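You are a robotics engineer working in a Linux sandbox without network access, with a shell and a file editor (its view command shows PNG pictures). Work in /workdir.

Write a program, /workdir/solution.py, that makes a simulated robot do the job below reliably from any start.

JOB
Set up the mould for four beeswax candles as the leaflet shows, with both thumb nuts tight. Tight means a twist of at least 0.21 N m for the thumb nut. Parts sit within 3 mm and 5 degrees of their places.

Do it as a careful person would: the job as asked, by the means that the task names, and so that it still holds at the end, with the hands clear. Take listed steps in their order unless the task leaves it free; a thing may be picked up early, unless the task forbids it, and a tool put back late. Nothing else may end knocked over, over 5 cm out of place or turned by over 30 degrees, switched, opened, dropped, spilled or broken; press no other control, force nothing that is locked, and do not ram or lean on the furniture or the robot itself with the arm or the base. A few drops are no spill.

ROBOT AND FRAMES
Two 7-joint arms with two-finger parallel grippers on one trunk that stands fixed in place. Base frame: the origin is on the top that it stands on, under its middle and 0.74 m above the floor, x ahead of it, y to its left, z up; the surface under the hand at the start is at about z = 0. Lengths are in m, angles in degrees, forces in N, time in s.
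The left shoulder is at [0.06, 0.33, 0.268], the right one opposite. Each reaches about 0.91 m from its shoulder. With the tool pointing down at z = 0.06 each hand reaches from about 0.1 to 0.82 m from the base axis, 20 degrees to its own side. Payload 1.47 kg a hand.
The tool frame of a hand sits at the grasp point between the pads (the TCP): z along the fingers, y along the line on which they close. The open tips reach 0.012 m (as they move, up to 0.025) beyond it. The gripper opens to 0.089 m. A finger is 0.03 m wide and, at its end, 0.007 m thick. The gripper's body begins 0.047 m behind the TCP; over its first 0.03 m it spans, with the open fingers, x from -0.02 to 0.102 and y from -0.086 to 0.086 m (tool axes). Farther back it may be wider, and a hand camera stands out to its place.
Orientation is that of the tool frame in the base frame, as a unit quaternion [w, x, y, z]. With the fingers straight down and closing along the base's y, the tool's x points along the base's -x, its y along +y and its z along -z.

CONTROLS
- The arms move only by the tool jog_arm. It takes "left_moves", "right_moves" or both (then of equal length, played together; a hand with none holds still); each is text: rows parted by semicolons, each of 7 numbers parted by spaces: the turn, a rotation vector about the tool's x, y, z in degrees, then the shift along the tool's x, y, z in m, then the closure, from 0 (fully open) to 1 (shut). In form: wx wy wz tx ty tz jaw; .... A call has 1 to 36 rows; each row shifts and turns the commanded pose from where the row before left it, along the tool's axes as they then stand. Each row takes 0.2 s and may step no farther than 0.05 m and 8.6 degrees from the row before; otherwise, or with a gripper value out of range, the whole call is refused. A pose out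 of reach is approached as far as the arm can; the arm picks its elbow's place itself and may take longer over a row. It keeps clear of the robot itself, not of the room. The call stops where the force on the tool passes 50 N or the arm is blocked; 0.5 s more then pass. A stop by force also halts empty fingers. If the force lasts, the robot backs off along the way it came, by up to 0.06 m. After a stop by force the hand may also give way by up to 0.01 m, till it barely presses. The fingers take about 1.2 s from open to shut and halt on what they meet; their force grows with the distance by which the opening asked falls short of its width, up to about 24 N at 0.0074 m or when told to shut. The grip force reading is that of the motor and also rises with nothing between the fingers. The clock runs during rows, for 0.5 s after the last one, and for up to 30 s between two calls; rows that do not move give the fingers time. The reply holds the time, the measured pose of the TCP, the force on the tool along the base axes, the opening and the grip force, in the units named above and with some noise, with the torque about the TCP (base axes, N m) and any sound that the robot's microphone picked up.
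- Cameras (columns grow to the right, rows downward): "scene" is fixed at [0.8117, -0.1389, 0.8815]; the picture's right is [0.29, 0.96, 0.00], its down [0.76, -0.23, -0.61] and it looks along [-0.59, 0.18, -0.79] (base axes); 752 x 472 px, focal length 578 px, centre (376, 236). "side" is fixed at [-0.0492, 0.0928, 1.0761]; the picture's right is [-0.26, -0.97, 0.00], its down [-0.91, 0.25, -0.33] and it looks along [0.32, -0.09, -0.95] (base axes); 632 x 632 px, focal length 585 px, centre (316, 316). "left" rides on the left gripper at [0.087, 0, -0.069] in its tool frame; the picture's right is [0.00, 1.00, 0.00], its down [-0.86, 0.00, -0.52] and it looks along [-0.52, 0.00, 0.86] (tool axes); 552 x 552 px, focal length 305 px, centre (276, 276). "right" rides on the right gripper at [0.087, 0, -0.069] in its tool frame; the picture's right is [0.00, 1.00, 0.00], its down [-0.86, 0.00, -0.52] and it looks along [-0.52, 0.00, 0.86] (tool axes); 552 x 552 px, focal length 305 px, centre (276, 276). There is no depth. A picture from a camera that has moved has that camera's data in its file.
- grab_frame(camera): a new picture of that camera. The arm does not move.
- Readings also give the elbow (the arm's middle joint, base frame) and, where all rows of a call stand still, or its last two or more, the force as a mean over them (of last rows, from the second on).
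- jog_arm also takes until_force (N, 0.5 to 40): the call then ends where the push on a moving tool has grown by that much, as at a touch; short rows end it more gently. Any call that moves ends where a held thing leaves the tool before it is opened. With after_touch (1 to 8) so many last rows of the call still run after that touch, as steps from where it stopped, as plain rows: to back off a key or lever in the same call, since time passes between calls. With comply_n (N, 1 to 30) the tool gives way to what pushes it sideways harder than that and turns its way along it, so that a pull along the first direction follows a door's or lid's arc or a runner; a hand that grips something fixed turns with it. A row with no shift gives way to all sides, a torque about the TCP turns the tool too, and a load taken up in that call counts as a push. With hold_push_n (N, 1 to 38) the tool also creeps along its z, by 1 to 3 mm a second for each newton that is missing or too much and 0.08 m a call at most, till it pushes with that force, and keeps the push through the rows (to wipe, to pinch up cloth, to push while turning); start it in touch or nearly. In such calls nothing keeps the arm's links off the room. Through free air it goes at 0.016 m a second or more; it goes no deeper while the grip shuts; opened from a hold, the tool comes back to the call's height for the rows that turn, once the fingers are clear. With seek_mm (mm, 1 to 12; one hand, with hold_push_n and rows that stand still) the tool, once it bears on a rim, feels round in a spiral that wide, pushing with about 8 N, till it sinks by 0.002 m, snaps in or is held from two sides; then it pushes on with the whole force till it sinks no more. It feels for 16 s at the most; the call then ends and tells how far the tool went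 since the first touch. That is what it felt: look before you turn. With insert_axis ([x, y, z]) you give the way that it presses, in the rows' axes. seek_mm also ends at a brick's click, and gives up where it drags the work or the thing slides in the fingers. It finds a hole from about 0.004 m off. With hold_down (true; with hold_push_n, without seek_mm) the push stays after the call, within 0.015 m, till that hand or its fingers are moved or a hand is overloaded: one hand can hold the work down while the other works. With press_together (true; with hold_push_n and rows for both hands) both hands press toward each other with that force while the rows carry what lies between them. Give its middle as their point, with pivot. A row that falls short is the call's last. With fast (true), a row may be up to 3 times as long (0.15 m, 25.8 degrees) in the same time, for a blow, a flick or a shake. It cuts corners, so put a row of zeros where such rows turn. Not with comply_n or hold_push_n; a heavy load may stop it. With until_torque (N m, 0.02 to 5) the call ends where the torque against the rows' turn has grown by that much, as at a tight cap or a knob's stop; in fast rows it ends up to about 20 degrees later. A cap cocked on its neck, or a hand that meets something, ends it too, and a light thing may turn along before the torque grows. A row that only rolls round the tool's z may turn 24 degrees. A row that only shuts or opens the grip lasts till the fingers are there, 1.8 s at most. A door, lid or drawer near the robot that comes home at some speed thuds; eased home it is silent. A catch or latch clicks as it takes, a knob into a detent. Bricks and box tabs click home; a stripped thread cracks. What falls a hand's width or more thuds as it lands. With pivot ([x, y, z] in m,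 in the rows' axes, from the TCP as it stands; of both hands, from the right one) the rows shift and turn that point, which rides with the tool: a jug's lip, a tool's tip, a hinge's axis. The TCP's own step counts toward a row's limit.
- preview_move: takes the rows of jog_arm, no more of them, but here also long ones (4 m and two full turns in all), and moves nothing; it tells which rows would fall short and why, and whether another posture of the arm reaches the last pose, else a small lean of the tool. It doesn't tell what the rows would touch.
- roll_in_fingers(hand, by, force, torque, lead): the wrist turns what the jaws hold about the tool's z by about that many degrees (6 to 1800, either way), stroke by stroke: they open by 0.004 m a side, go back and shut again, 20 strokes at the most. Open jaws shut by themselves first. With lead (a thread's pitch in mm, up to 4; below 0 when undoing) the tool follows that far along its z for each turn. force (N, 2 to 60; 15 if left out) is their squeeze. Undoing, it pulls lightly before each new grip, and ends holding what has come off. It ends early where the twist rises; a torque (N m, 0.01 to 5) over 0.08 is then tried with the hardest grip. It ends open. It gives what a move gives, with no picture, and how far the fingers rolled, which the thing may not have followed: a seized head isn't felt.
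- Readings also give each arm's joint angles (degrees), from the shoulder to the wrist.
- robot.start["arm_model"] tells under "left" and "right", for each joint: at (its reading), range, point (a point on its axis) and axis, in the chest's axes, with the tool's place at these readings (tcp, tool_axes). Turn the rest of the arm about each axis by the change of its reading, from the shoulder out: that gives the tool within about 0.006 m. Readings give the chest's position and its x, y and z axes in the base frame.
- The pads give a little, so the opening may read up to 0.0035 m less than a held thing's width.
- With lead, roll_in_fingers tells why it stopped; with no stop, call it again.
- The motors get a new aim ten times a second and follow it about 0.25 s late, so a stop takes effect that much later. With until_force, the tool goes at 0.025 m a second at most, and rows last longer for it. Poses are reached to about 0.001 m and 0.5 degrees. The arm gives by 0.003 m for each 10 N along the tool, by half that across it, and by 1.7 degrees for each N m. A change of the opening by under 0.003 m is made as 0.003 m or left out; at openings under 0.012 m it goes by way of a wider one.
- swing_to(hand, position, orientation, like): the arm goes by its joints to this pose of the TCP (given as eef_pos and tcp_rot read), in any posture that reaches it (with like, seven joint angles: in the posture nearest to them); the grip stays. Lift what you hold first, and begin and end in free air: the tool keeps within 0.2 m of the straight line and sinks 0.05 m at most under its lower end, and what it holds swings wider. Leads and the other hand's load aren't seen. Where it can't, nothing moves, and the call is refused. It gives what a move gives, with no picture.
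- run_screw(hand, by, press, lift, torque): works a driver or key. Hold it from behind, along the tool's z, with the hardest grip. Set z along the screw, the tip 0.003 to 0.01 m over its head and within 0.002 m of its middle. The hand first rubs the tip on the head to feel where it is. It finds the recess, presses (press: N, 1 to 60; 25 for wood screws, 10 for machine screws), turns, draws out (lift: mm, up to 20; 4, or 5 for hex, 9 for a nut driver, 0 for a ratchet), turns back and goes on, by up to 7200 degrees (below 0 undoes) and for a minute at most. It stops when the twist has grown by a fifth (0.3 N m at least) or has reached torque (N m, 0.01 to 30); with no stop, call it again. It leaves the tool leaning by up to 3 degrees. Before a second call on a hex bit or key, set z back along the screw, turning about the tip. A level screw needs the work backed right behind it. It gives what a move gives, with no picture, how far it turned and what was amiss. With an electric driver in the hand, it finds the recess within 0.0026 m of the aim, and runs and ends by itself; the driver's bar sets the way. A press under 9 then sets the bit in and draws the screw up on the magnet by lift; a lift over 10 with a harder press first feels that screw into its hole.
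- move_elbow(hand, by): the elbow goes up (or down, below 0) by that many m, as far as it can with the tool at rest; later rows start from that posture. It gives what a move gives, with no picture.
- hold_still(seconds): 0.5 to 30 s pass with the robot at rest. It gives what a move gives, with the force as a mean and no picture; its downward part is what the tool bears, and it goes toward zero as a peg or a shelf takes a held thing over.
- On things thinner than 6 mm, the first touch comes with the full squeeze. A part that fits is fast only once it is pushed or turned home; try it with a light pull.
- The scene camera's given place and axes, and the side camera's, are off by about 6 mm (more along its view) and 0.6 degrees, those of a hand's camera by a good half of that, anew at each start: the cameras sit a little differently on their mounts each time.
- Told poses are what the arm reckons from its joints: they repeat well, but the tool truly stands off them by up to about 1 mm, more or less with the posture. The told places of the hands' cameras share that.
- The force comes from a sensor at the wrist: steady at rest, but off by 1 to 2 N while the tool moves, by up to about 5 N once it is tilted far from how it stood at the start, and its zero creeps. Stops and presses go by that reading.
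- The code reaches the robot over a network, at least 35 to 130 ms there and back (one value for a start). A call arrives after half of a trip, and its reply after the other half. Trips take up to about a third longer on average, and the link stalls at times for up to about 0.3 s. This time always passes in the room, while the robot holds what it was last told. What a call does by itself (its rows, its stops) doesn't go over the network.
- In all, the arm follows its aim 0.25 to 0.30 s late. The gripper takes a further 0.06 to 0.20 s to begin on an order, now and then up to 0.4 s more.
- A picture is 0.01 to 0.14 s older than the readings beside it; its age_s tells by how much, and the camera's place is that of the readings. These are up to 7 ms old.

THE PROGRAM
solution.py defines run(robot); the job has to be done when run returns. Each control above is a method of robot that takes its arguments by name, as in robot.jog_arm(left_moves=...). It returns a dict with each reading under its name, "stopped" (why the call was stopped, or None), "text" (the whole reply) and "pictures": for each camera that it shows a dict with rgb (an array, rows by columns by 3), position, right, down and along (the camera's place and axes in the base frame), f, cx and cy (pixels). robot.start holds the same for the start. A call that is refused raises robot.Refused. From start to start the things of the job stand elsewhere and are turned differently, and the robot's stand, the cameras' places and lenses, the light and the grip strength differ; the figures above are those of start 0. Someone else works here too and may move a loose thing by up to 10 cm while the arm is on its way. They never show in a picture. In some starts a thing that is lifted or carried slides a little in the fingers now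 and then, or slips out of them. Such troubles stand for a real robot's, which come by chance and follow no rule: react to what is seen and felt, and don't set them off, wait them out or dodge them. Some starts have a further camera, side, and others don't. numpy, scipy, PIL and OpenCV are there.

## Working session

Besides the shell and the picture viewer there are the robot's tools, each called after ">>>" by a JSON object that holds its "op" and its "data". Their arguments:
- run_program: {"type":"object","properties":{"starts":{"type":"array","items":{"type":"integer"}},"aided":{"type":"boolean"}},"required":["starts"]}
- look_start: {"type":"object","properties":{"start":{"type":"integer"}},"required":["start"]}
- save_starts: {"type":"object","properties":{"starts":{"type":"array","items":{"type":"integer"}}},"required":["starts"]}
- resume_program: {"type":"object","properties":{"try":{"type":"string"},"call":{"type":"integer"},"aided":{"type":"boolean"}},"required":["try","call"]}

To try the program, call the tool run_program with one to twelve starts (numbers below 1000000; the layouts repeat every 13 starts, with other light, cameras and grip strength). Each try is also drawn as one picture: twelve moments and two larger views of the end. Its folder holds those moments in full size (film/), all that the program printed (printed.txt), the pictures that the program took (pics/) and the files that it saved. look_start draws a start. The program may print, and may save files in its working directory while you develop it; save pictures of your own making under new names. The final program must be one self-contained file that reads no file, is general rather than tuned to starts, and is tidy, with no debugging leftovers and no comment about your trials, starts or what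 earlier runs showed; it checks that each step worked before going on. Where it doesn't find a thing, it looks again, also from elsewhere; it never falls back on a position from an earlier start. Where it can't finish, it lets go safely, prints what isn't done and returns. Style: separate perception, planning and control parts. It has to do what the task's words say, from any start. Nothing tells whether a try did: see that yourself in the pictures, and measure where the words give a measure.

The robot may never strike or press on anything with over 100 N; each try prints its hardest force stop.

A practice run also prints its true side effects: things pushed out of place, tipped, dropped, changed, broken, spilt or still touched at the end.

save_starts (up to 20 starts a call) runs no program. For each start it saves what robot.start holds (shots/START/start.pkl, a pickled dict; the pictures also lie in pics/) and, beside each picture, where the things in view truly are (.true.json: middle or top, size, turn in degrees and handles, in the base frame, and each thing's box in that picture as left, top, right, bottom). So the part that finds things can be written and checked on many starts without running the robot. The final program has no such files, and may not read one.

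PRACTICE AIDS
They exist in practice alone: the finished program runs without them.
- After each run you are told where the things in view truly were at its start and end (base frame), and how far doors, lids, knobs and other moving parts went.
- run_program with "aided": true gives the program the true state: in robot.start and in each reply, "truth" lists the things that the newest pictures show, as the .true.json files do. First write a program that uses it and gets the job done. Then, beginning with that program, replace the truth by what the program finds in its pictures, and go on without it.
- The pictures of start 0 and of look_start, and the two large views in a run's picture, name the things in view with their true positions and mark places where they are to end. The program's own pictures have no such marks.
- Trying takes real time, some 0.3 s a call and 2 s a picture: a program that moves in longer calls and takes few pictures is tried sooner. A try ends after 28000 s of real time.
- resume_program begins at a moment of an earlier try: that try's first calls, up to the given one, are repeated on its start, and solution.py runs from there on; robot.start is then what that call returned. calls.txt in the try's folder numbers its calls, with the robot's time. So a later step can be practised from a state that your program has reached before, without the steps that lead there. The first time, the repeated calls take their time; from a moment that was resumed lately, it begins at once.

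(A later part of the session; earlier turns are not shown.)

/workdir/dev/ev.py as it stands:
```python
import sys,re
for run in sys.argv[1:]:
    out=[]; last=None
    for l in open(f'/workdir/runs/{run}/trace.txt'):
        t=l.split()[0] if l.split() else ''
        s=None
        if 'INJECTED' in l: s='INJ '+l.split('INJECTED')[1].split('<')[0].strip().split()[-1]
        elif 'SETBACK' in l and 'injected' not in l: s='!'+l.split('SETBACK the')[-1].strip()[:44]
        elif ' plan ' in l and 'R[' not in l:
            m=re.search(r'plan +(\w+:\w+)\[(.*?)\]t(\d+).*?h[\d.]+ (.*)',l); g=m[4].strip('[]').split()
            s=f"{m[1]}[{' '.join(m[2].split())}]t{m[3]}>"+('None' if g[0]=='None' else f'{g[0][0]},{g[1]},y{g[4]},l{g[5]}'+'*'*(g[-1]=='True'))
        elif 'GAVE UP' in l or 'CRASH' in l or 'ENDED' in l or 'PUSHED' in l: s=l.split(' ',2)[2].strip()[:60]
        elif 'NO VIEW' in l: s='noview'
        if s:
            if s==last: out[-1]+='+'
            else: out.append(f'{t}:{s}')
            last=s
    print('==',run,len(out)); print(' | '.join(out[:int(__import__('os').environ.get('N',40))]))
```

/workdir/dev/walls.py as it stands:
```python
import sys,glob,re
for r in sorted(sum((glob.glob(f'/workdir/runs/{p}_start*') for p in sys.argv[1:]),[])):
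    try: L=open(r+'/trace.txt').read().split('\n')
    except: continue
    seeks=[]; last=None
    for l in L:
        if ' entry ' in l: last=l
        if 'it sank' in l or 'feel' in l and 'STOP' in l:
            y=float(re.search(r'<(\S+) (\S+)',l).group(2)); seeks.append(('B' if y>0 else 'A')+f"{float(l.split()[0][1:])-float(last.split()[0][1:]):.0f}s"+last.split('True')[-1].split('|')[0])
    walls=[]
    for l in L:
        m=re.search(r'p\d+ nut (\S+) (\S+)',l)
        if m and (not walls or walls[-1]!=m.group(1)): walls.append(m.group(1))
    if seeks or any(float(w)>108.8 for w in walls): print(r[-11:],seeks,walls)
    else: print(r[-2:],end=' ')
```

>>> {"op": "run_program", "data": {"starts": [78,79,80,81,82,83,84,85,86,87]}}

```text
start 78: the program ran to its end; ended at 823 s after 627 calls; force stops 0; side effects: none; picture: runs/057_start78/film.png
truly, at the start (base frame, m): mould foot middle [0.219, 0.024, 0.063], turned -92.0 degrees; mould tube middle [0.214, -0.189, 0.048], turned -94.0 degrees; wick pin middle [0.365, -0.177, 0.065], turned -94.0 degrees; mould tube middle [0.207, -0.289, 0.048], turned -94.0 degrees; wick pin middle [0.362, -0.226, 0.065], turned -94.0 degrees; mould tube middle [0.294, -0.195, 0.048], turned -94.0 degrees; wick pin middle [0.357, -0.276, 0.065], turned -94.0 degrees; mould tube middle [0.287, -0.295, 0.048], turned -94.0 degrees; wick pin middle [0.354, -0.326, 0.065], turned -94.0 degrees; pouring pan middle [0.343, 0.335, 0.025], turned -82.0 degrees; wick bar middle [0.272, 0.324, 0.021], turned -82.0 degrees; thumb nut middle [0.205, 0.365, 0.015], turned -82.0 degrees; thumb nut middle [0.22, 0.266, 0.015], turned -82.0 degrees; mould leaflet middle [0.579, 0.02, 0.133], turned -83.0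 degrees; mould tube board middle [0.275, -0.244, 0.027], turned -94.0 degrees; mould pan board middle [0.284, 0.326, 0.008], turned -82.0 degrees
truly, at the end (base frame, m): mould foot middle [0.219, 0.024, 0.063], turned -92.0 degrees; mould tube middle [0.219, 0.0, 0.056], turned 132.0 degrees; wick pin middle [0.217, -0.049, 0.085], turned -104.0 degrees; mould tube middle [0.217, -0.048, 0.056], turned 158.0 degrees; wick pin middle [0.219, -0.001, 0.085], turned -103.0 degrees; mould tube middle [0.222, 0.097, 0.056], turned 144.0 degrees; wick pin middle [0.22, 0.047, 0.085], turned -105.0 degrees; mould tube middle [0.22, 0.048, 0.056], turned 164.0 degrees; wick pin middle [0.222, 0.095, 0.085], turned -103.0 degrees; pouring pan middle [0.22, 0.025, 0.104], turned -92.0 degrees; wick bar middle [0.22, 0.023, 0.119], turned -92.0 degrees; thumb nut middle [0.216, -0.09, 0.107], turned -133.0 degrees; thumb nut middle [0.223, 0.138, 0.107], turned -73.0 degrees; yellow t-shirt middle [0.287, -0.485, 0.033], its own corners (two of the hem, then the upper outer ends) [[0.29, -0.551, 0.002], [0.292, -0.495, 0.001], [0.385, -0.457, 0.001], [0.209, -0.543, 0.006]], the middle of its top edge [0.293, -0.403, 0.002], 20% lying open; mould pan board middle [0.284, 0.326, 0.008], turned -82.0 degrees; mould tube board middle [0.275, -0.245, 0.027], turned -94.0 degrees
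The mould is set up.
end t 823.0

start 79: the program ran to its end; ended at 851 s after 661 calls; force stops 0; side effects: none; picture: runs/057_start79/film.png
truly, at the start (base frame, m): mould foot middle [0.228, 0.031, 0.063], turned -93.0 degrees; mould tube middle [0.21, -0.184, 0.048], turned -95.0 degrees; wick pin middle [0.361, -0.172, 0.065], turned -95.0 degrees; mould tube middle [0.202, -0.284, 0.048], turned -95.0 degrees; wick pin middle [0.357, -0.222, 0.065], turned -95.0 degrees; mould tube middle [0.289, -0.191, 0.048], turned -95.0 degrees; wick pin middle [0.352, -0.271, 0.065], turned -95.0 degrees; mould tube middle [0.281, -0.29, 0.048], turned -95.0 degrees; wick pin middle [0.349, -0.321, 0.065], turned -95.0 degrees; pouring pan middle [0.338, 0.341, 0.025], turned -83.0 degrees; wick bar middle [0.267, 0.331, 0.021], turned -83.0 degrees; thumb nut middle [0.201, 0.373, 0.015], turned -83.0 degrees; thumb nut middle [0.214, 0.274, 0.015], turned -83.0 degrees; mould tube board middle [0.27, -0.239, 0.027], turned -95.0 degrees; mould leaflet middle [0.579, 0.012, 0.133], turned -82.0 degrees; mould pan board middle [0.279, 0.333, 0.008], turned -83.0 degrees
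truly, at the end (base frame, m): mould foot middle [0.228, 0.031, 0.063], turned -93.0 degrees; mould tube middle [0.227, 0.008, 0.056], turned 129.0 degrees; wick pin middle [0.224, -0.041, 0.085], turned -102.0 degrees; mould tube middle [0.224, -0.04, 0.056], turned 155.0 degrees; wick pin middle [0.227, 0.008, 0.085], turned -101.0 degrees; mould tube middle [0.231, 0.103, 0.056], turned 141.0 degrees; wick pin middle [0.229, 0.056, 0.085], turned -100.0 degrees; mould tube middle [0.229, 0.055, 0.056], turned 163.0 degrees; wick pin middle [0.232, 0.104, 0.085], turned -100.0 degrees; pouring pan middle [0.228, 0.032, 0.104], turned -93.0 degrees; wick bar middle [0.228, 0.032, 0.119], turned -93.0 degrees; thumb nut middle [0.222, -0.083, 0.107], turned -143.0 degrees; thumb nut middle [0.234, 0.145, 0.107], turned -75.0 degrees; yellow t-shirt middle [0.287, -0.485, 0.033], its own corners (two of the hem, then the upper outer ends) [[0.29, -0.551, 0.002], [0.292, -0.495, 0.001], [0.385, -0.457, 0.001], [0.209, -0.543, 0.006]], the middle of its top edge [0.293, -0.403, 0.002], 20% lying open; mould pan board middle [0.279, 0.333, 0.008], turned -83.0 degrees; mould tube board middle [0.27, -0.239, 0.027], turned -95.0 degrees
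The mould is set up.
end t 851.4

start 80: the program ran to its end; ended at 858 s after 653 calls; force stops 1, the hardest at 50 N; side effects: none; picture: runs/057_start80/film.png
truly, at the start (base frame, m): mould foot middle [0.224, 0.02, 0.063], turned -93.0 degrees; mould tube middle [0.208, -0.18, 0.048], turned -90.0 degrees; wick pin middle [0.358, -0.156, 0.065], turned -90.0 degrees; mould tube middle [0.208, -0.28, 0.048], turned -90.0 degrees; wick pin middle [0.358, -0.206, 0.065], turned -90.0 degrees; mould tube middle [0.288, -0.18, 0.048], turned -90.0 degrees; wick pin middle [0.357, -0.255, 0.065], turned -90.0 degrees; mould tube middle [0.288, -0.28, 0.048], turned -90.0 degrees; wick pin middle [0.357, -0.306, 0.065], turned -90.0 degrees; pouring pan middle [0.349, 0.337, 0.025], turned -85.0 degrees; wick bar middle [0.277, 0.33, 0.021], turned -85.0 degrees; thumb nut middle [0.213, 0.375, 0.015], turned -85.0 degrees; thumb nut middle [0.222, 0.275, 0.015], turned -85.0 degrees; mould tube board middle [0.273, -0.23, 0.027], turned -90.0 degrees; mould leaflet middle [0.568, 0.127, 0.133], turned -80.0 degrees; mould pan board middle [0.289, 0.332, 0.008], turned -85.0 degrees
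truly, at the end (base frame, m): mould foot middle [0.225, 0.019, 0.063], turned -93.0 degrees; mould tube middle [0.223, -0.005, 0.056], turned 132.0 degrees; wick pin middle [0.22, -0.054, 0.085], turned -94.0 degrees; mould tube middle [0.22, -0.053, 0.056], turned 159.0 degrees; wick pin middle [0.222, -0.006, 0.085], turned -102.0 degrees; mould tube middle [0.228, 0.09, 0.056], turned 141.0 degrees; wick pin middle [0.225, 0.042, 0.085], turned -94.0 degrees; mould tube middle [0.225, 0.043, 0.056], turned 164.0 degrees; wick pin middle [0.227, 0.09, 0.085], turned -93.0 degrees; pouring pan middle [0.225, 0.019, 0.104], turned -93.0 degrees; wick bar middle [0.224, 0.018, 0.119], turned -93.0 degrees; thumb nut middle [0.218, -0.095, 0.107], turned -173.0 degrees; thumb nut middle [0.231, 0.133, 0.107], turned -92.0 degrees; yellow t-shirt middle [0.287, -0.485, 0.033], its own corners (two of the hem, then the upper outer ends) [[0.29, -0.551, 0.002], [0.292, -0.495, 0.001], [0.385, -0.457, 0.001], [0.209, -0.543, 0.006]], the middle of its top edge [0.293, -0.403, 0.002], 20% lying open; mould pan board middle [0.289, 0.332, 0.008], turned -85.0 degrees; mould tube board middle [0.272, -0.231, 0.027], turned -90.0 degrees
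The mould is set up.
end t 857.7

start 81: the program ran to its end; ended at 889 s after 679 calls; force stops 0; side effects: none; picture: runs/057_start81/film.png
truly, at the start (base frame, m): mould foot middle [0.215, 0.025, 0.063], turned -100.0 degrees; mould tube middle [0.22, -0.18, 0.048], turned -91.0 degrees; wick pin middle [0.37, -0.157, 0.065], turned -91.0 degrees; mould tube middle [0.219, -0.28, 0.048], turned -91.0 degrees; wick pin middle [0.37, -0.207, 0.065], turned -91.0 degrees; mould tube middle [0.3, -0.181, 0.048], turned -91.0 degrees; wick pin middle [0.369, -0.257, 0.065], turned -91.0 degrees; mould tube middle [0.299, -0.281, 0.048], turned -91.0 degrees; wick pin middle [0.369, -0.307, 0.065], turned -91.0 degrees; pouring pan middle [0.336, 0.32, 0.025], turned -92.0 degrees; wick bar middle [0.264, 0.322, 0.021], turned -92.0 degrees; thumb nut middle [0.206, 0.374, 0.015], turned -92.0 degrees; thumb nut middle [0.203, 0.274, 0.015], turned -92.0 degrees; mould leaflet middle [0.566, 0.06, 0.133], turned -87.0 degrees; mould tube board middle [0.285, -0.231, 0.027], turned -91.0 degrees; mould pan board middle [0.276, 0.322, 0.008], turned -92.0 degrees
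truly, at the end (base frame, m): mould foot middle [0.215, 0.026, 0.063], turned -100.0 degrees; mould tube middle [0.21, 0.002, 0.056], turned 126.0 degrees; wick pin middle [0.202, -0.046, 0.085], turned -101.0 degrees; mould tube middle [0.202, -0.045, 0.056], turned 154.0 degrees; wick pin middle [0.21, 0.002, 0.085], turned -101.0 degrees; mould tube middle [0.227, 0.097, 0.056], turned 138.0 degrees; wick pin middle [0.217, 0.049, 0.085], turned -100.0 degrees; mould tube middle [0.219, 0.05, 0.056], turned 157.0 degrees; wick pin middle [0.226, 0.097, 0.085], turned -100.0 degrees; pouring pan middle [0.215, 0.026, 0.104], turned -100.0 degrees; wick bar middle [0.214, 0.026, 0.119], turned -100.0 degrees; thumb nut middle [0.196, -0.087, 0.107], turned -158.0 degrees; thumb nut middle [0.234, 0.138, 0.107], turned -82.0 degrees; yellow t-shirt middle [0.287, -0.485, 0.033], its own corners (two of the hem, then the upper outer ends) [[0.29, -0.551, 0.002], [0.292, -0.495, 0.001], [0.385, -0.457, 0.001], [0.209, -0.543, 0.006]], the middle of its top edge [0.293, -0.403, 0.002], 20% lying open; mould pan board middle [0.276, 0.322, 0.008], turned -92.0 degrees; mould tube board middle [0.285, -0.231, 0.027], turned -91.0 degrees
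The mould is set up.
end t 889.1

start 82: the program ran to its end; ended at 888 s after 657 calls; force stops 0; side effects: none; picture: runs/057_start82/film.png
truly, at the start (base frame, m): mould foot middle [0.202, 0.024, 0.063], turned -90.0 degrees; mould tube middle [0.207, -0.189, 0.048], turned -86.0 degrees; wick pin middle [0.354, -0.153, 0.065], turned -86.0 degrees; mould tube middle [0.214, -0.288, 0.048], turned -86.0 degrees; wick pin middle [0.358, -0.203, 0.065], turned -86.0 degrees; mould tube middle [0.286, -0.183, 0.048], turned -86.0 degrees; wick pin middle [0.361, -0.252, 0.065], turned -86.0 degrees; mould tube middle [0.294, -0.282, 0.048], turned -86.0 degrees; wick pin middle [0.365, -0.303, 0.065], turned -86.0 degrees; pouring pan middle [0.333, 0.32, 0.025], turned -90.0 degrees; wick bar middle [0.261, 0.32, 0.021], turned -90.0 degrees; thumb nut middle [0.201, 0.37, 0.015], turned -90.0 degrees; thumb nut middle [0.201, 0.27, 0.015], turned -90.0 degrees; mould leaflet middle [0.582, 0.123, 0.133], turned -84.0 degrees; mould pan board middle [0.273, 0.32, 0.008], turned -90.0 degrees; mould tube board middle [0.275, -0.234, 0.027], turned -86.0 degrees
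truly, at the end (base frame, m): mould foot middle [0.202, 0.024, 0.063], turned -90.0 degrees; mould tube middle [0.203, -0.001, 0.056], turned 139.0 degrees; wick pin middle [0.202, -0.05, 0.085], turned -81.0 degrees; mould tube middle [0.202, -0.049, 0.056], turned 168.0 degrees; wick pin middle [0.203, -0.002, 0.085], turned -74.0 degrees; mould tube middle [0.203, 0.095, 0.056], turned 152.0 degrees; wick pin middle [0.204, 0.046, 0.085], turned -81.0 degrees; mould tube middle [0.203, 0.047, 0.056], turned 173.0 degrees; wick pin middle [0.204, 0.094, 0.085], turned -76.0 degrees; pouring pan middle [0.203, 0.024, 0.104], turned -90.0 degrees; wick bar middle [0.203, 0.023, 0.119], turned -90.0 degrees; thumb nut middle [0.202, -0.09, 0.107], turned -144.0 degrees; thumb nut middle [0.203, 0.138, 0.107], turned -78.0 degrees; yellow t-shirt middle [0.287, -0.485, 0.033], its own corners (two of the hem, then the upper outer ends) [[0.29, -0.551, 0.002], [0.292, -0.495, 0.001], [0.385, -0.457, 0.001], [0.209, -0.543, 0.006]], the middle of its top edge [0.293, -0.403, 0.002], 20% lying open; mould pan board middle [0.273, 0.32, 0.008], turned -90.0 degrees; mould tube board middle [0.274, -0.234, 0.027], turned -86.0 degrees
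The mould is set up.
end t 888.4

start 83: the program ran to its end; ended at 880 s after 650 calls; force stops 0; side effects: none; picture: runs/057_start83/film.png
truly, at the start (base frame, m): mould foot middle [0.204, 0.029, 0.063], turned -91.0 degrees; mould tube middle [0.208, -0.18, 0.048], turned -90.0 degrees; wick pin middle [0.358, -0.156, 0.065], turned -90.0 degrees; mould tube middle [0.208, -0.28, 0.048], turned -90.0 degrees; wick pin middle [0.358, -0.206, 0.065], turned -90.0 degrees; mould tube middle [0.288, -0.18, 0.048], turned -90.0 degrees; wick pin middle [0.357, -0.255, 0.065], turned -90.0 degrees; mould tube middle [0.288, -0.28, 0.048], turned -90.0 degrees; wick pin middle [0.357, -0.306, 0.065], turned -90.0 degrees; pouring pan middle [0.328, 0.326, 0.025], turned -91.0 degrees; wick bar middle [0.256, 0.327, 0.021], turned -91.0 degrees; thumb nut middle [0.197, 0.377, 0.015], turned -91.0 degrees; thumb nut middle [0.196, 0.277, 0.015], turned -91.0 degrees; mould leaflet middle [0.589, 0.036, 0.133], turned -92.0 degrees; mould pan board middle [0.268, 0.326, 0.008], turned -91.0 degrees; mould tube board middle [0.273, -0.23, 0.027], turned -90.0 degrees
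truly, at the end (base frame, m): mould foot middle [0.204, 0.029, 0.063], turned -91.0 degrees; mould tube middle [0.203, 0.005, 0.056], turned 133.0 degrees; wick pin middle [0.2, -0.044, 0.085], turned -92.0 degrees; mould tube middle [0.202, -0.043, 0.056], turned 160.0 degrees; wick pin middle [0.202, 0.004, 0.085], turned -92.0 degrees; mould tube middle [0.206, 0.102, 0.056], turned 145.0 degrees; wick pin middle [0.203, 0.052, 0.085], turned -91.0 degrees; mould tube middle [0.205, 0.054, 0.056], turned 165.0 degrees; wick pin middle [0.205, 0.1, 0.085], turned -91.0 degrees; pouring pan middle [0.203, 0.029, 0.104], turned -92.0 degrees; wick bar middle [0.203, 0.028, 0.119], turned -91.0 degrees; thumb nut middle [0.201, -0.085, 0.107], turned -158.0 degrees; thumb nut middle [0.206, 0.143, 0.107], turned -77.0 degrees; yellow t-shirt middle [0.287, -0.485, 0.033], its own corners (two of the hem, then the upper outer ends) [[0.29, -0.551, 0.002], [0.292, -0.495, 0.001], [0.385, -0.457, 0.001], [0.209, -0.543, 0.006]], the middle of its top edge [0.293, -0.403, 0.002], 20% lying open; mould pan board middle [0.268, 0.326, 0.008], turned -91.0 degrees; mould tube board middle [0.273, -0.23, 0.027], turned -90.0 degrees
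The mould is set up.
end t 879.6

start 84: the program ran to its end; ended at 880 s after 639 calls; force stops 0; side effects: none; picture: runs/057_start84/film.png
truly, at the start (base frame, m): mould foot middle [0.208, 0.029, 0.063], turned -98.0 degrees; mould tube middle [0.218, -0.183, 0.048], turned -93.0 degrees; wick pin middle [0.369, -0.167, 0.065], turned -93.0 degrees; mould tube middle [0.212, -0.282, 0.048], turned -93.0 degrees; wick pin middle [0.366, -0.217, 0.065], turned -93.0 degrees; mould tube middle [0.298, -0.187, 0.048], turned -93.0 degrees; wick pin middle [0.363, -0.266, 0.065], turned -93.0 degrees; mould tube middle [0.292, -0.287, 0.048], turned -93.0 degrees; wick pin middle [0.36, -0.317, 0.065], turned -93.0 degrees; pouring pan middle [0.333, 0.32, 0.025], turned -90.0 degrees; wick bar middle [0.261, 0.32, 0.021], turned -90.0 degrees; thumb nut middle [0.201, 0.37, 0.015], turned -90.0 degrees; thumb nut middle [0.201, 0.27, 0.015], turned -90.0 degrees; mould leaflet middle [0.558, 0.004, 0.133], turned -99.0 degrees; mould tube board middle [0.28, -0.236, 0.027], turned -93.0 degrees; mould pan board middle [0.273, 0.32, 0.008], turned -90.0 degrees
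truly, at the end (base frame, m): mould foot middle [0.208, 0.029, 0.063], turned -98.0 degrees; mould tube middle [0.206, 0.006, 0.056], turned 126.0 degrees; wick pin middle [0.199, -0.043, 0.085], turned -106.0 degrees; mould tube middle [0.199, -0.043, 0.056], turned 152.0 degrees; wick pin middle [0.206, 0.004, 0.085], turned -104.0 degrees; mould tube middle [0.219, 0.1, 0.056], turned 138.0 degrees; wick pin middle [0.212, 0.051, 0.085], turned -105.0 degrees; mould tube middle [0.212, 0.053, 0.056], turned 158.0 degrees; wick pin middle [0.218, 0.099, 0.085], turned -106.0 degrees; pouring pan middle [0.209, 0.029, 0.104], turned -98.0 degrees; wick bar middle [0.209, 0.028, 0.119], turned -98.0 degrees; thumb nut middle [0.193, -0.084, 0.107], turned -155.0 degrees; thumb nut middle [0.224, 0.142, 0.107], turned -84.0 degrees; yellow t-shirt middle [0.287, -0.485, 0.033], its own corners (two of the hem, then the upper outer ends) [[0.29, -0.551, 0.002], [0.292, -0.495, 0.001], [0.385, -0.457, 0.001], [0.209, -0.543, 0.006]], the middle of its top edge [0.293, -0.403, 0.002], 20% lying open; mould pan board middle [0.273, 0.32, 0.008], turned -90.0 degrees; mould tube board middle [0.279, -0.237, 0.027], turned -93.0 degrees
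The mould is set up.
end t 879.8

start 85: the program ran to its end; ended at 826 s after 633 calls; force stops 0; side effects: none; picture: runs/057_start85/film.png
truly, at the start (base frame, m): mould foot middle [0.217, 0.025, 0.063], turned -87.0 degrees; mould tube middle [0.208, -0.18, 0.048], turned -90.0 degrees; wick pin middle [0.358, -0.156, 0.065], turned -90.0 degrees; mould tube middle [0.208, -0.28, 0.048], turned -90.0 degrees; wick pin middle [0.358, -0.206, 0.065], turned -90.0 degrees; mould tube middle [0.288, -0.18, 0.048], turned -90.0 degrees; wick pin middle [0.357, -0.255, 0.065], turned -90.0 degrees; mould tube middle [0.288, -0.28, 0.048], turned -90.0 degrees; wick pin middle [0.357, -0.306, 0.065], turned -90.0 degrees; pouring pan middle [0.336, 0.333, 0.025], turned -86.0 degrees; wick bar middle [0.264, 0.329, 0.021], turned -86.0 degrees; thumb nut middle [0.201, 0.375, 0.015], turned -86.0 degrees; thumb nut middle [0.207, 0.275, 0.015], turned -86.0 degrees; mould leaflet middle [0.577, -0.032, 0.133], turned -83.0 degrees; mould tube board middle [0.273, -0.23, 0.027], turned -90.0 degrees; mould pan board middle [0.276, 0.33, 0.008], turned -86.0 degrees
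truly, at the end (base frame, m): mould foot middle [0.217, 0.026, 0.063], turned -86.0 degrees; mould tube middle [0.22, 0.002, 0.056], turned 138.0 degrees; wick pin middle [0.222, -0.047, 0.085], turned -87.0 degrees; mould tube middle [0.223, -0.046, 0.056], turned 166.0 degrees; wick pin middle [0.219, 0.0, 0.085], turned -87.0 degrees; mould tube middle [0.213, 0.097, 0.056], turned 150.0 degrees; wick pin middle [0.216, 0.048, 0.085], turned -87.0 degrees; mould tube middle [0.216, 0.05, 0.056], turned 171.0 degrees; wick pin middle [0.214, 0.096, 0.085], turned -87.0 degrees; pouring pan middle [0.218, 0.026, 0.104], turned -86.0 degrees; wick bar middle [0.218, 0.025, 0.119], turned -86.0 degrees; thumb nut middle [0.225, -0.088, 0.107], turned -141.0 degrees; thumb nut middle [0.21, 0.14, 0.107], turned -78.0 degrees; yellow t-shirt middle [0.287, -0.485, 0.033], its own corners (two of the hem, then the upper outer ends) [[0.29, -0.551, 0.002], [0.292, -0.495, 0.001], [0.385, -0.457, 0.001], [0.209, -0.543, 0.006]], the middle of its top edge [0.293, -0.403, 0.002], 20% lying open; mould pan board middle [0.276, 0.33, 0.008], turned -86.0 degrees; mould tube board middle [0.273, -0.231, 0.027], turned -90.0 degrees
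The mould is set up.
end t 826.5

start 86: the program ran to its end; ended at 1120 s after 765 calls; force stops 0; side effects: none; picture: runs/057_start86/film.png
truly, at the start (base frame, m): mould foot middle [0.217, 0.024, 0.063], turned -89.0 degrees; mould tube middle [0.208, -0.18, 0.048], turned -90.0 degrees; wick pin middle [0.358, -0.156, 0.065], turned -90.0 degrees; mould tube middle [0.208, -0.28, 0.048], turned -90.0 degrees; wick pin middle [0.358, -0.206, 0.065], turned -90.0 degrees; mould tube middle [0.288, -0.18, 0.048], turned -90.0 degrees; wick pin middle [0.357, -0.255, 0.065], turned -90.0 degrees; mould tube middle [0.288, -0.28, 0.048], turned -90.0 degrees; wick pin middle [0.357, -0.306, 0.065], turned -90.0 degrees; pouring pan middle [0.34, 0.318, 0.025], turned -89.0 degrees; wick bar middle [0.268, 0.317, 0.021], turned -89.0 degrees; thumb nut middle [0.208, 0.367, 0.015], turned -89.0 degrees; thumb nut middle [0.209, 0.267, 0.015], turned -89.0 degrees; mould leaflet middle [0.582, -0.058, 0.133], turned -82.0 degrees; mould tube board middle [0.273, -0.23, 0.027], turned -90.0 degrees; mould pan board middle [0.28, 0.318, 0.008], turned -89.0 degrees
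truly, at the end (base frame, m): mould foot middle [0.217, 0.024, 0.063], turned -89.0 degrees; mould tube middle [0.216, 0.0, 0.056], turned -113.0 degrees; wick pin middle [0.217, -0.049, 0.085], turned -89.0 degrees; mould tube middle [0.217, -0.047, 0.056], turned 1.0 degrees; wick pin middle [0.216, -0.001, 0.085], turned -90.0 degrees; mould tube middle [0.215, 0.096, 0.056], turned 145.0 degrees; wick pin middle [0.215, 0.047, 0.085], turned -89.0 degrees; mould tube middle [0.216, 0.048, 0.056], turned 166.0 degrees; wick pin middle [0.215, 0.095, 0.085], turned -89.0 degrees; pouring pan middle [0.216, 0.024, 0.104], turned -89.0 degrees; wick bar middle [0.216, 0.023, 0.119], turned -89.0 degrees; thumb nut middle [0.218, -0.09, 0.107], turned -137.0 degrees; thumb nut middle [0.215, 0.138, 0.107], turned -85.0 degrees; yellow t-shirt middle [0.287, -0.485, 0.033], its own corners (two of the hem, then the upper outer ends) [[0.29, -0.551, 0.002], [0.292, -0.495, 0.001], [0.385, -0.457, 0.001], [0.209, -0.543, 0.006]], the middle of its top edge [0.293, -0.403, 0.002], 20% lying open; mould pan board middle [0.28, 0.318, 0.008], turned -89.0 degrees; mould tube board middle [0.273, -0.23, 0.027], turned -90.0 degrees
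The mould is set up.
end t 1119.9

start 87: the program ran to its end; ended at 888 s after 677 calls; force stops 0; side effects: none; picture: runs/057_start87/film.png
truly, at the start (base frame, m): mould foot middle [0.23, 0.023, 0.063], turned -81.0 degrees; mould tube middle [0.208, -0.18, 0.048], turned -90.0 degrees; wick pin middle [0.358, -0.156, 0.065], turned -90.0 degrees; mould tube middle [0.208, -0.28, 0.048], turned -90.0 degrees; wick pin middle [0.358, -0.206, 0.065], turned -90.0 degrees; mould tube middle [0.288, -0.18, 0.048], turned -90.0 degrees; wick pin middle [0.357, -0.255, 0.065], turned -90.0 degrees; mould tube middle [0.288, -0.28, 0.048], turned -90.0 degrees; wick pin middle [0.357, -0.306, 0.065], turned -90.0 degrees; pouring pan middle [0.339, 0.333, 0.025], turned -84.0 degrees; wick bar middle [0.267, 0.325, 0.021], turned -84.0 degrees; thumb nut middle [0.202, 0.369, 0.015], turned -84.0 degrees; thumb nut middle [0.212, 0.27, 0.015], turned -84.0 degrees; mould leaflet middle [0.59, 0.029, 0.133], turned -87.0 degrees; mould tube board middle [0.273, -0.23, 0.027], turned -90.0 degrees; mould pan board middle [0.279, 0.327, 0.008], turned -84.0 degrees
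truly, at the end (base frame, m): mould foot middle [0.23, 0.023, 0.063], turned -81.0 degrees; mould tube middle [0.234, 0.0, 0.056], turned 143.0 degrees; wick pin middle [0.24, -0.049, 0.085], turned -81.0 degrees; mould tube middle [0.241, -0.048, 0.056], turned 171.0 degrees; wick pin middle [0.233, -0.001, 0.085], turned -82.0 degrees; mould tube middle [0.218, 0.095, 0.056], turned 155.0 degrees; wick pin middle [0.226, 0.046, 0.085], turned -81.0 degrees; mould tube middle [0.226, 0.048, 0.056], turned 174.0 degrees; wick pin middle [0.218, 0.093, 0.085], turned -82.0 degrees; pouring pan middle [0.231, 0.025, 0.104], turned -81.0 degrees; wick bar middle [0.229, 0.022, 0.119], turned -81.0 degrees; thumb nut middle [0.248, -0.089, 0.107], turned -133.0 degrees; thumb nut middle [0.212, 0.136, 0.107], turned -66.0 degrees; yellow t-shirt middle [0.287, -0.485, 0.033], its own corners (two of the hem, then the upper outer ends) [[0.29, -0.551, 0.002], [0.292, -0.495, 0.001], [0.385, -0.457, 0.001], [0.209, -0.543, 0.006]], the middle of its top edge [0.293, -0.403, 0.002], 20% lying open; mould pan board middle [0.279, 0.327, 0.008], turned -84.0 degrees; mould tube board middle [0.272, -0.23, 0.027], turned -90.0 degrees
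The mould is set up.
end t 888.1
```

```bash
cd /workdir && N=30 python3 dev/ev.py 057_start80 057_start86 2>&1 | cut -c1-240; for r in runs/057_start*; do echo $r $(grep -c SETBACK $r/trace.txt) $(grep -c "STOP" $r/trace.txt); done; python3 dev/walls.py 057
```

```text
== 057_start80 0

== 057_start86 7
t155:!tube slipped out of the fingers | t208:tube:lyi[272 -116 24]t98>l,0.04,y0,l25* | t260:tube:upr[351 21 40]t0>l,0.04,y133,l0 | t312:!tube slipped out of the fingers | t365:tube:lyi[259 -232 27]t90>l,0.04,y0,l25* | t422:tube:upr[349 -6 4
runs/057_start78 0 1
runs/057_start79 0 1
runs/057_start80 0 1
runs/057_start81 0 0
runs/057_start82 0 1
runs/057_start83 0 0
runs/057_start84 0 0
runs/057_start85 0 0
runs/057_start86 3 4
runs/057_start87 0 1
057_start78 ['B6s <-0.1 0.2 0.2'] ['108', '108.1']
057_start79 ['B4s <0.2 -0.1 0.9'] ['108', '108.3']
80 81 057_start82 ['B6s <-0.1 0.1 -0.2'] ['108.2', '108']
83 84 85 057_start86 ['B5s <-0.2 0.5 1.0', 'A3s <-0.7 -0.1 1.0'] ['108.3', '108.2']
057_start87 ['B5s <-0.1 -0.7 0.7'] ['108.5', '108.4']
```

```bash
cd /workdir && grep -h -B14 -A14 "passed its limit" runs/057_start80/trace.txt | cut -c1-220 | head -60
```

```text
t218 p39 entry False <-0.3 -0.6 -5.9|-0.0 -0.0 0.2>
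t220 p39 down True -0.6 [ 0.4  0.3 -2.3]
t223 p40 seated pouring pan <0.2 0.2 -1.8|0.0 0.0 0.3> 1 0.75
t223 p40 CK 5 5
t223 p40 plan  nut:uprR[222 275  15]t0e1.04h0.8 [left 0.027 0.0015 0 161 5 0 False]
t232 p41 see <-0.9 0.2 0.0|0.0 0.0 0.0> 1.13 0.83 1.13
t234 p42 see <-0.1 0.0 0.0|0.0 0.0 0.0> 1.1 0.65 1.07
t236 p42 took thumb nut left <222.5 274.7 35.0|-176.4 29.0 7.7> 26 27.3
t239 p43 hold <-0.3 -0.1 0.8|-0.0 -0.8 -0.0> 1.3
t239 p43 mould <-0.1 0.3 0.0|0.0 0.0 0.3> 0.94
t242 p44 hold <-0.1 -0.0 0.1|0.0 -0.1 -0.0> 1.28
t242 p44 mould <-0.6 0.7 0.0|0.0 0.0 -0.1> 0.89
t243 p44 lined up <-0.1 0.3 22.0|-0.0 -0.2 -0.3>
t245 p44 entry True <-0.1 0.1 0.6|-0.0 -0.2 -0.3>
t253 p44 STOP left <232.2 133.0 133.8|-179.7 3.6 6.8> stopped in row 3 (left hand): the force on the tool passed its limit at 50 N (the readings are from after the stop); the commanded pose is now the measured one
t254 p44 down True 0.1 [3.5 1.2 1.4]
t256 p45 seated thumb nut <-0.2 2.5 0.4|0.0 0.0 -0.7> 0.85 0.83
t256 p45 CK 6 6
t256 p45 plan  nut:uprR[212 375  15]t0e1.06h1.0 [left 0.027 0.0015 0 196 5 0 False]
t262 p46 see <0.2 -0.1 0.0|0.0 0.0 0.0> 1.11 0.83 1.11
t264 p47 see <-0.2 -0.0 0.0|0.0 0.0 0.0> 1.04 0.66 0.99
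t266 p47 took thumb nut left <213.7 375.1 35.3|177.3 25.6 -7.7> 27.2 28.4
t271 p48 hold <-0.3 -0.1 0.7|-0.0 -0.8 -0.0> 1.33
t271 p48 mould <0.9 -0.8 0.0|0.0 0.0 -0.9> 0.83
t274 p49 hold <-0.0 -0.0 0.1|0.0 -0.2 -0.0> 1.31
t274 p49 mould <-0.7 -0.8 0.0|0.0 0.0 0.1> 0.91
t276 p49 lined up <0.0 0.5 20.9|-0.1 -0.1 -0.1>
t277 p49 entry True <-0.2 0.0 -0.2|-0.1 -0.1 -0.1>
t297 p49 down True -0.7 [0.2 0.8 0.8]
```

```bash
cd /workdir && for r in runs/057_start*; do echo "== $r"; grep " tighten " $r/trace.txt | cut -d' ' -f4- | cut -c1-150; done
```

```text
== runs/057_start78
108.1 False 165 -0.023 0 2 2 2 3 1 1 1 1 2 2 1
108.2 True 66 -0.023 0 6 -4 13 16 17 21 22 22 32
108.3 True 47.5 -0.023 0 6 17 20 22 25 26 29
108.3 True 24.5 -0.02 0 7 3 -1 -15 -2 25 40
108.3 True 7 -0.02 0 32 27
== runs/057_start79
107.9 False 165 -0.01 0 1 2 1 0 2 -2 2 -2 -4 -3 2
108 True 165.5 -0.01 0 2 2 2 3 1 3 5 14 15 19 16 16 15 11 7 2 0 -6 18 25 32
108.5 True 139 0 0 0 2 6 6 7 11 9 12 14 9 6 11 17 17 15 22 22 26 26 30
108 True 35 -0.01 0 22 18 12 11 5 1 -5 15 38 29
107.9 True 7 -0.003 0 23 32
== runs/057_start80
108.2 False 165 -0.003 0 0 2 2 3 -3 -4 2 -4 2 4 2
108.1 True 150.5 -0.003 0 2 3 2 1 0 5 11 18 20 19 15 13 6 1 -1 -11 -6 20 32 33
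108.4 True 153 -0.003 0 6 0 6 8 7 10 8 11 9 12 10 11 9 11 8 14 14 16 17 18 19 22 23 31
107.9 True 17.5 -0.01 0 0 -6 -4 26 42
108.3 True 24.5 -0.01 0 1 -1 -10 -6 27 23 37
== runs/057_start81
108.1 False 165 0.027 0 -3 0 3 1 0 2 2 1 2 1 1
108.3 False 166.5 0.027 0 1 2 3 -1 2 2 4 9 23 19 17 11 5 1 -6 -11 15 25
107.9 True 38.5 0.027 0 22 17 15 10 2 -2 -6 -11 21 27 41
108.4 True 66 0.02 0 10 1 16 20 22 24 26 12 17
108.1 True 7 0.02 0 31 26
108.1 True 7 0.02 0 27 34
== runs/057_start82
108.1 False 165 0 0 1 3 2 -2 3 2 3 2 3 3 2
108.1 False 165 0 0 0 -1 2 3 3 3 3 2 3 4 10
108.3 True 33.5 0 0 9 29 27
108.2 True 100 0.007 0 3 10 5 8 13 9 8 19 21 21 10 13 9 6 0 -2 -7 15 19 24 26 31
108.1 True 38.5 -0.003 0 23 16 16 9 7 2 -1 -10 17 30 30
108.1 True 14 0.017 0 -9 8 30 35
== runs/057_start83
108.5 False 165 -0.007 0 -1 -0 -0 -0 1 1 1 1 -2 -1 -2
108.2 False 165 -0.007 0 3 3 3 3 3 3 2 3 4 6 14
108.3 True 46.5 -0.007 0 24 18 14 10 7 1 -6 13 29 37
108.7 True 135.5 -0.01 0 6 7 7 8 4 13 15 11 13 10 11 16 17 19 17 23 21 28 28
108.2 True 7 0 0 48 41
108.2 True 10.5 0 0 23 31 38
== runs/057_start84
108.3 False 165 0.01 0 2 2 2 1 2 3 2 2 2 1 2
107.8 False 165 0.01 0 1 3 2 1 2 2 2 2 2 3 1
108.4 True 82 0.01 0 2 -1 8 -1 22 23 40
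108.2 True 96 0 0 0 5 7 7 18 20 16 26 24 27 34
107.9 True 7 -0.003 0 33 26
108.2 True 10.5 0.003 0 11 33 31
== runs/057_start85
107.8 False 165 0.01 0 -4 2 -2 3 0 -3 2 -2 -3 -3 -1
107.9 True 165.5 0.01 0 3 2 2 -1 0 3 7 21 16 24 16 19 14 12 3 -1 -4 -11 19 26 30
108.2 True 18.5 0.013 0 32 29
107.5 True 35 0.01 0 24 18 14 8 5 -1 -10 7 35 40
108.1 True 17.5 0.01 0 0 -10 0 31 32
== runs/057_start86
108.5 False 165 0.007 0 2 0 -3 1 2 2 2 -2 -3 -1 -2
108.3 True 133 0.007 0 3 3 3 3 3 5 13 17 14 4 19 13 29 21 11
108.2 True 18.5 0.007 0 29 37
108.4 True 28 0.007 0 10 4 -2 -5 -8 22 30 27
108.3 True 21 0 0 2 0 -8 -4 25 39
== runs/057_start87
108.4 False 165 -0.01 0 3 3 2 2 3 3 3 -1 1 0 -3
108.1 False 165 -0.01 0 4 3 4 3 2 3 3 2 3 3 4
108.7 True 77.5 -0.01 0 5 5 -4 11 14 17 24 28 32
108.4 True 139 -0.003 0 4 5 4 5 9 10 12 8 12 9 10 12 12 17 18 19 23 23 26 29
108.3 True 35 -0.01 0 21 12 6 7 4 -1 -9 -3 29 32
108.4 True 10.5 -0.02 0 24 30 37
```

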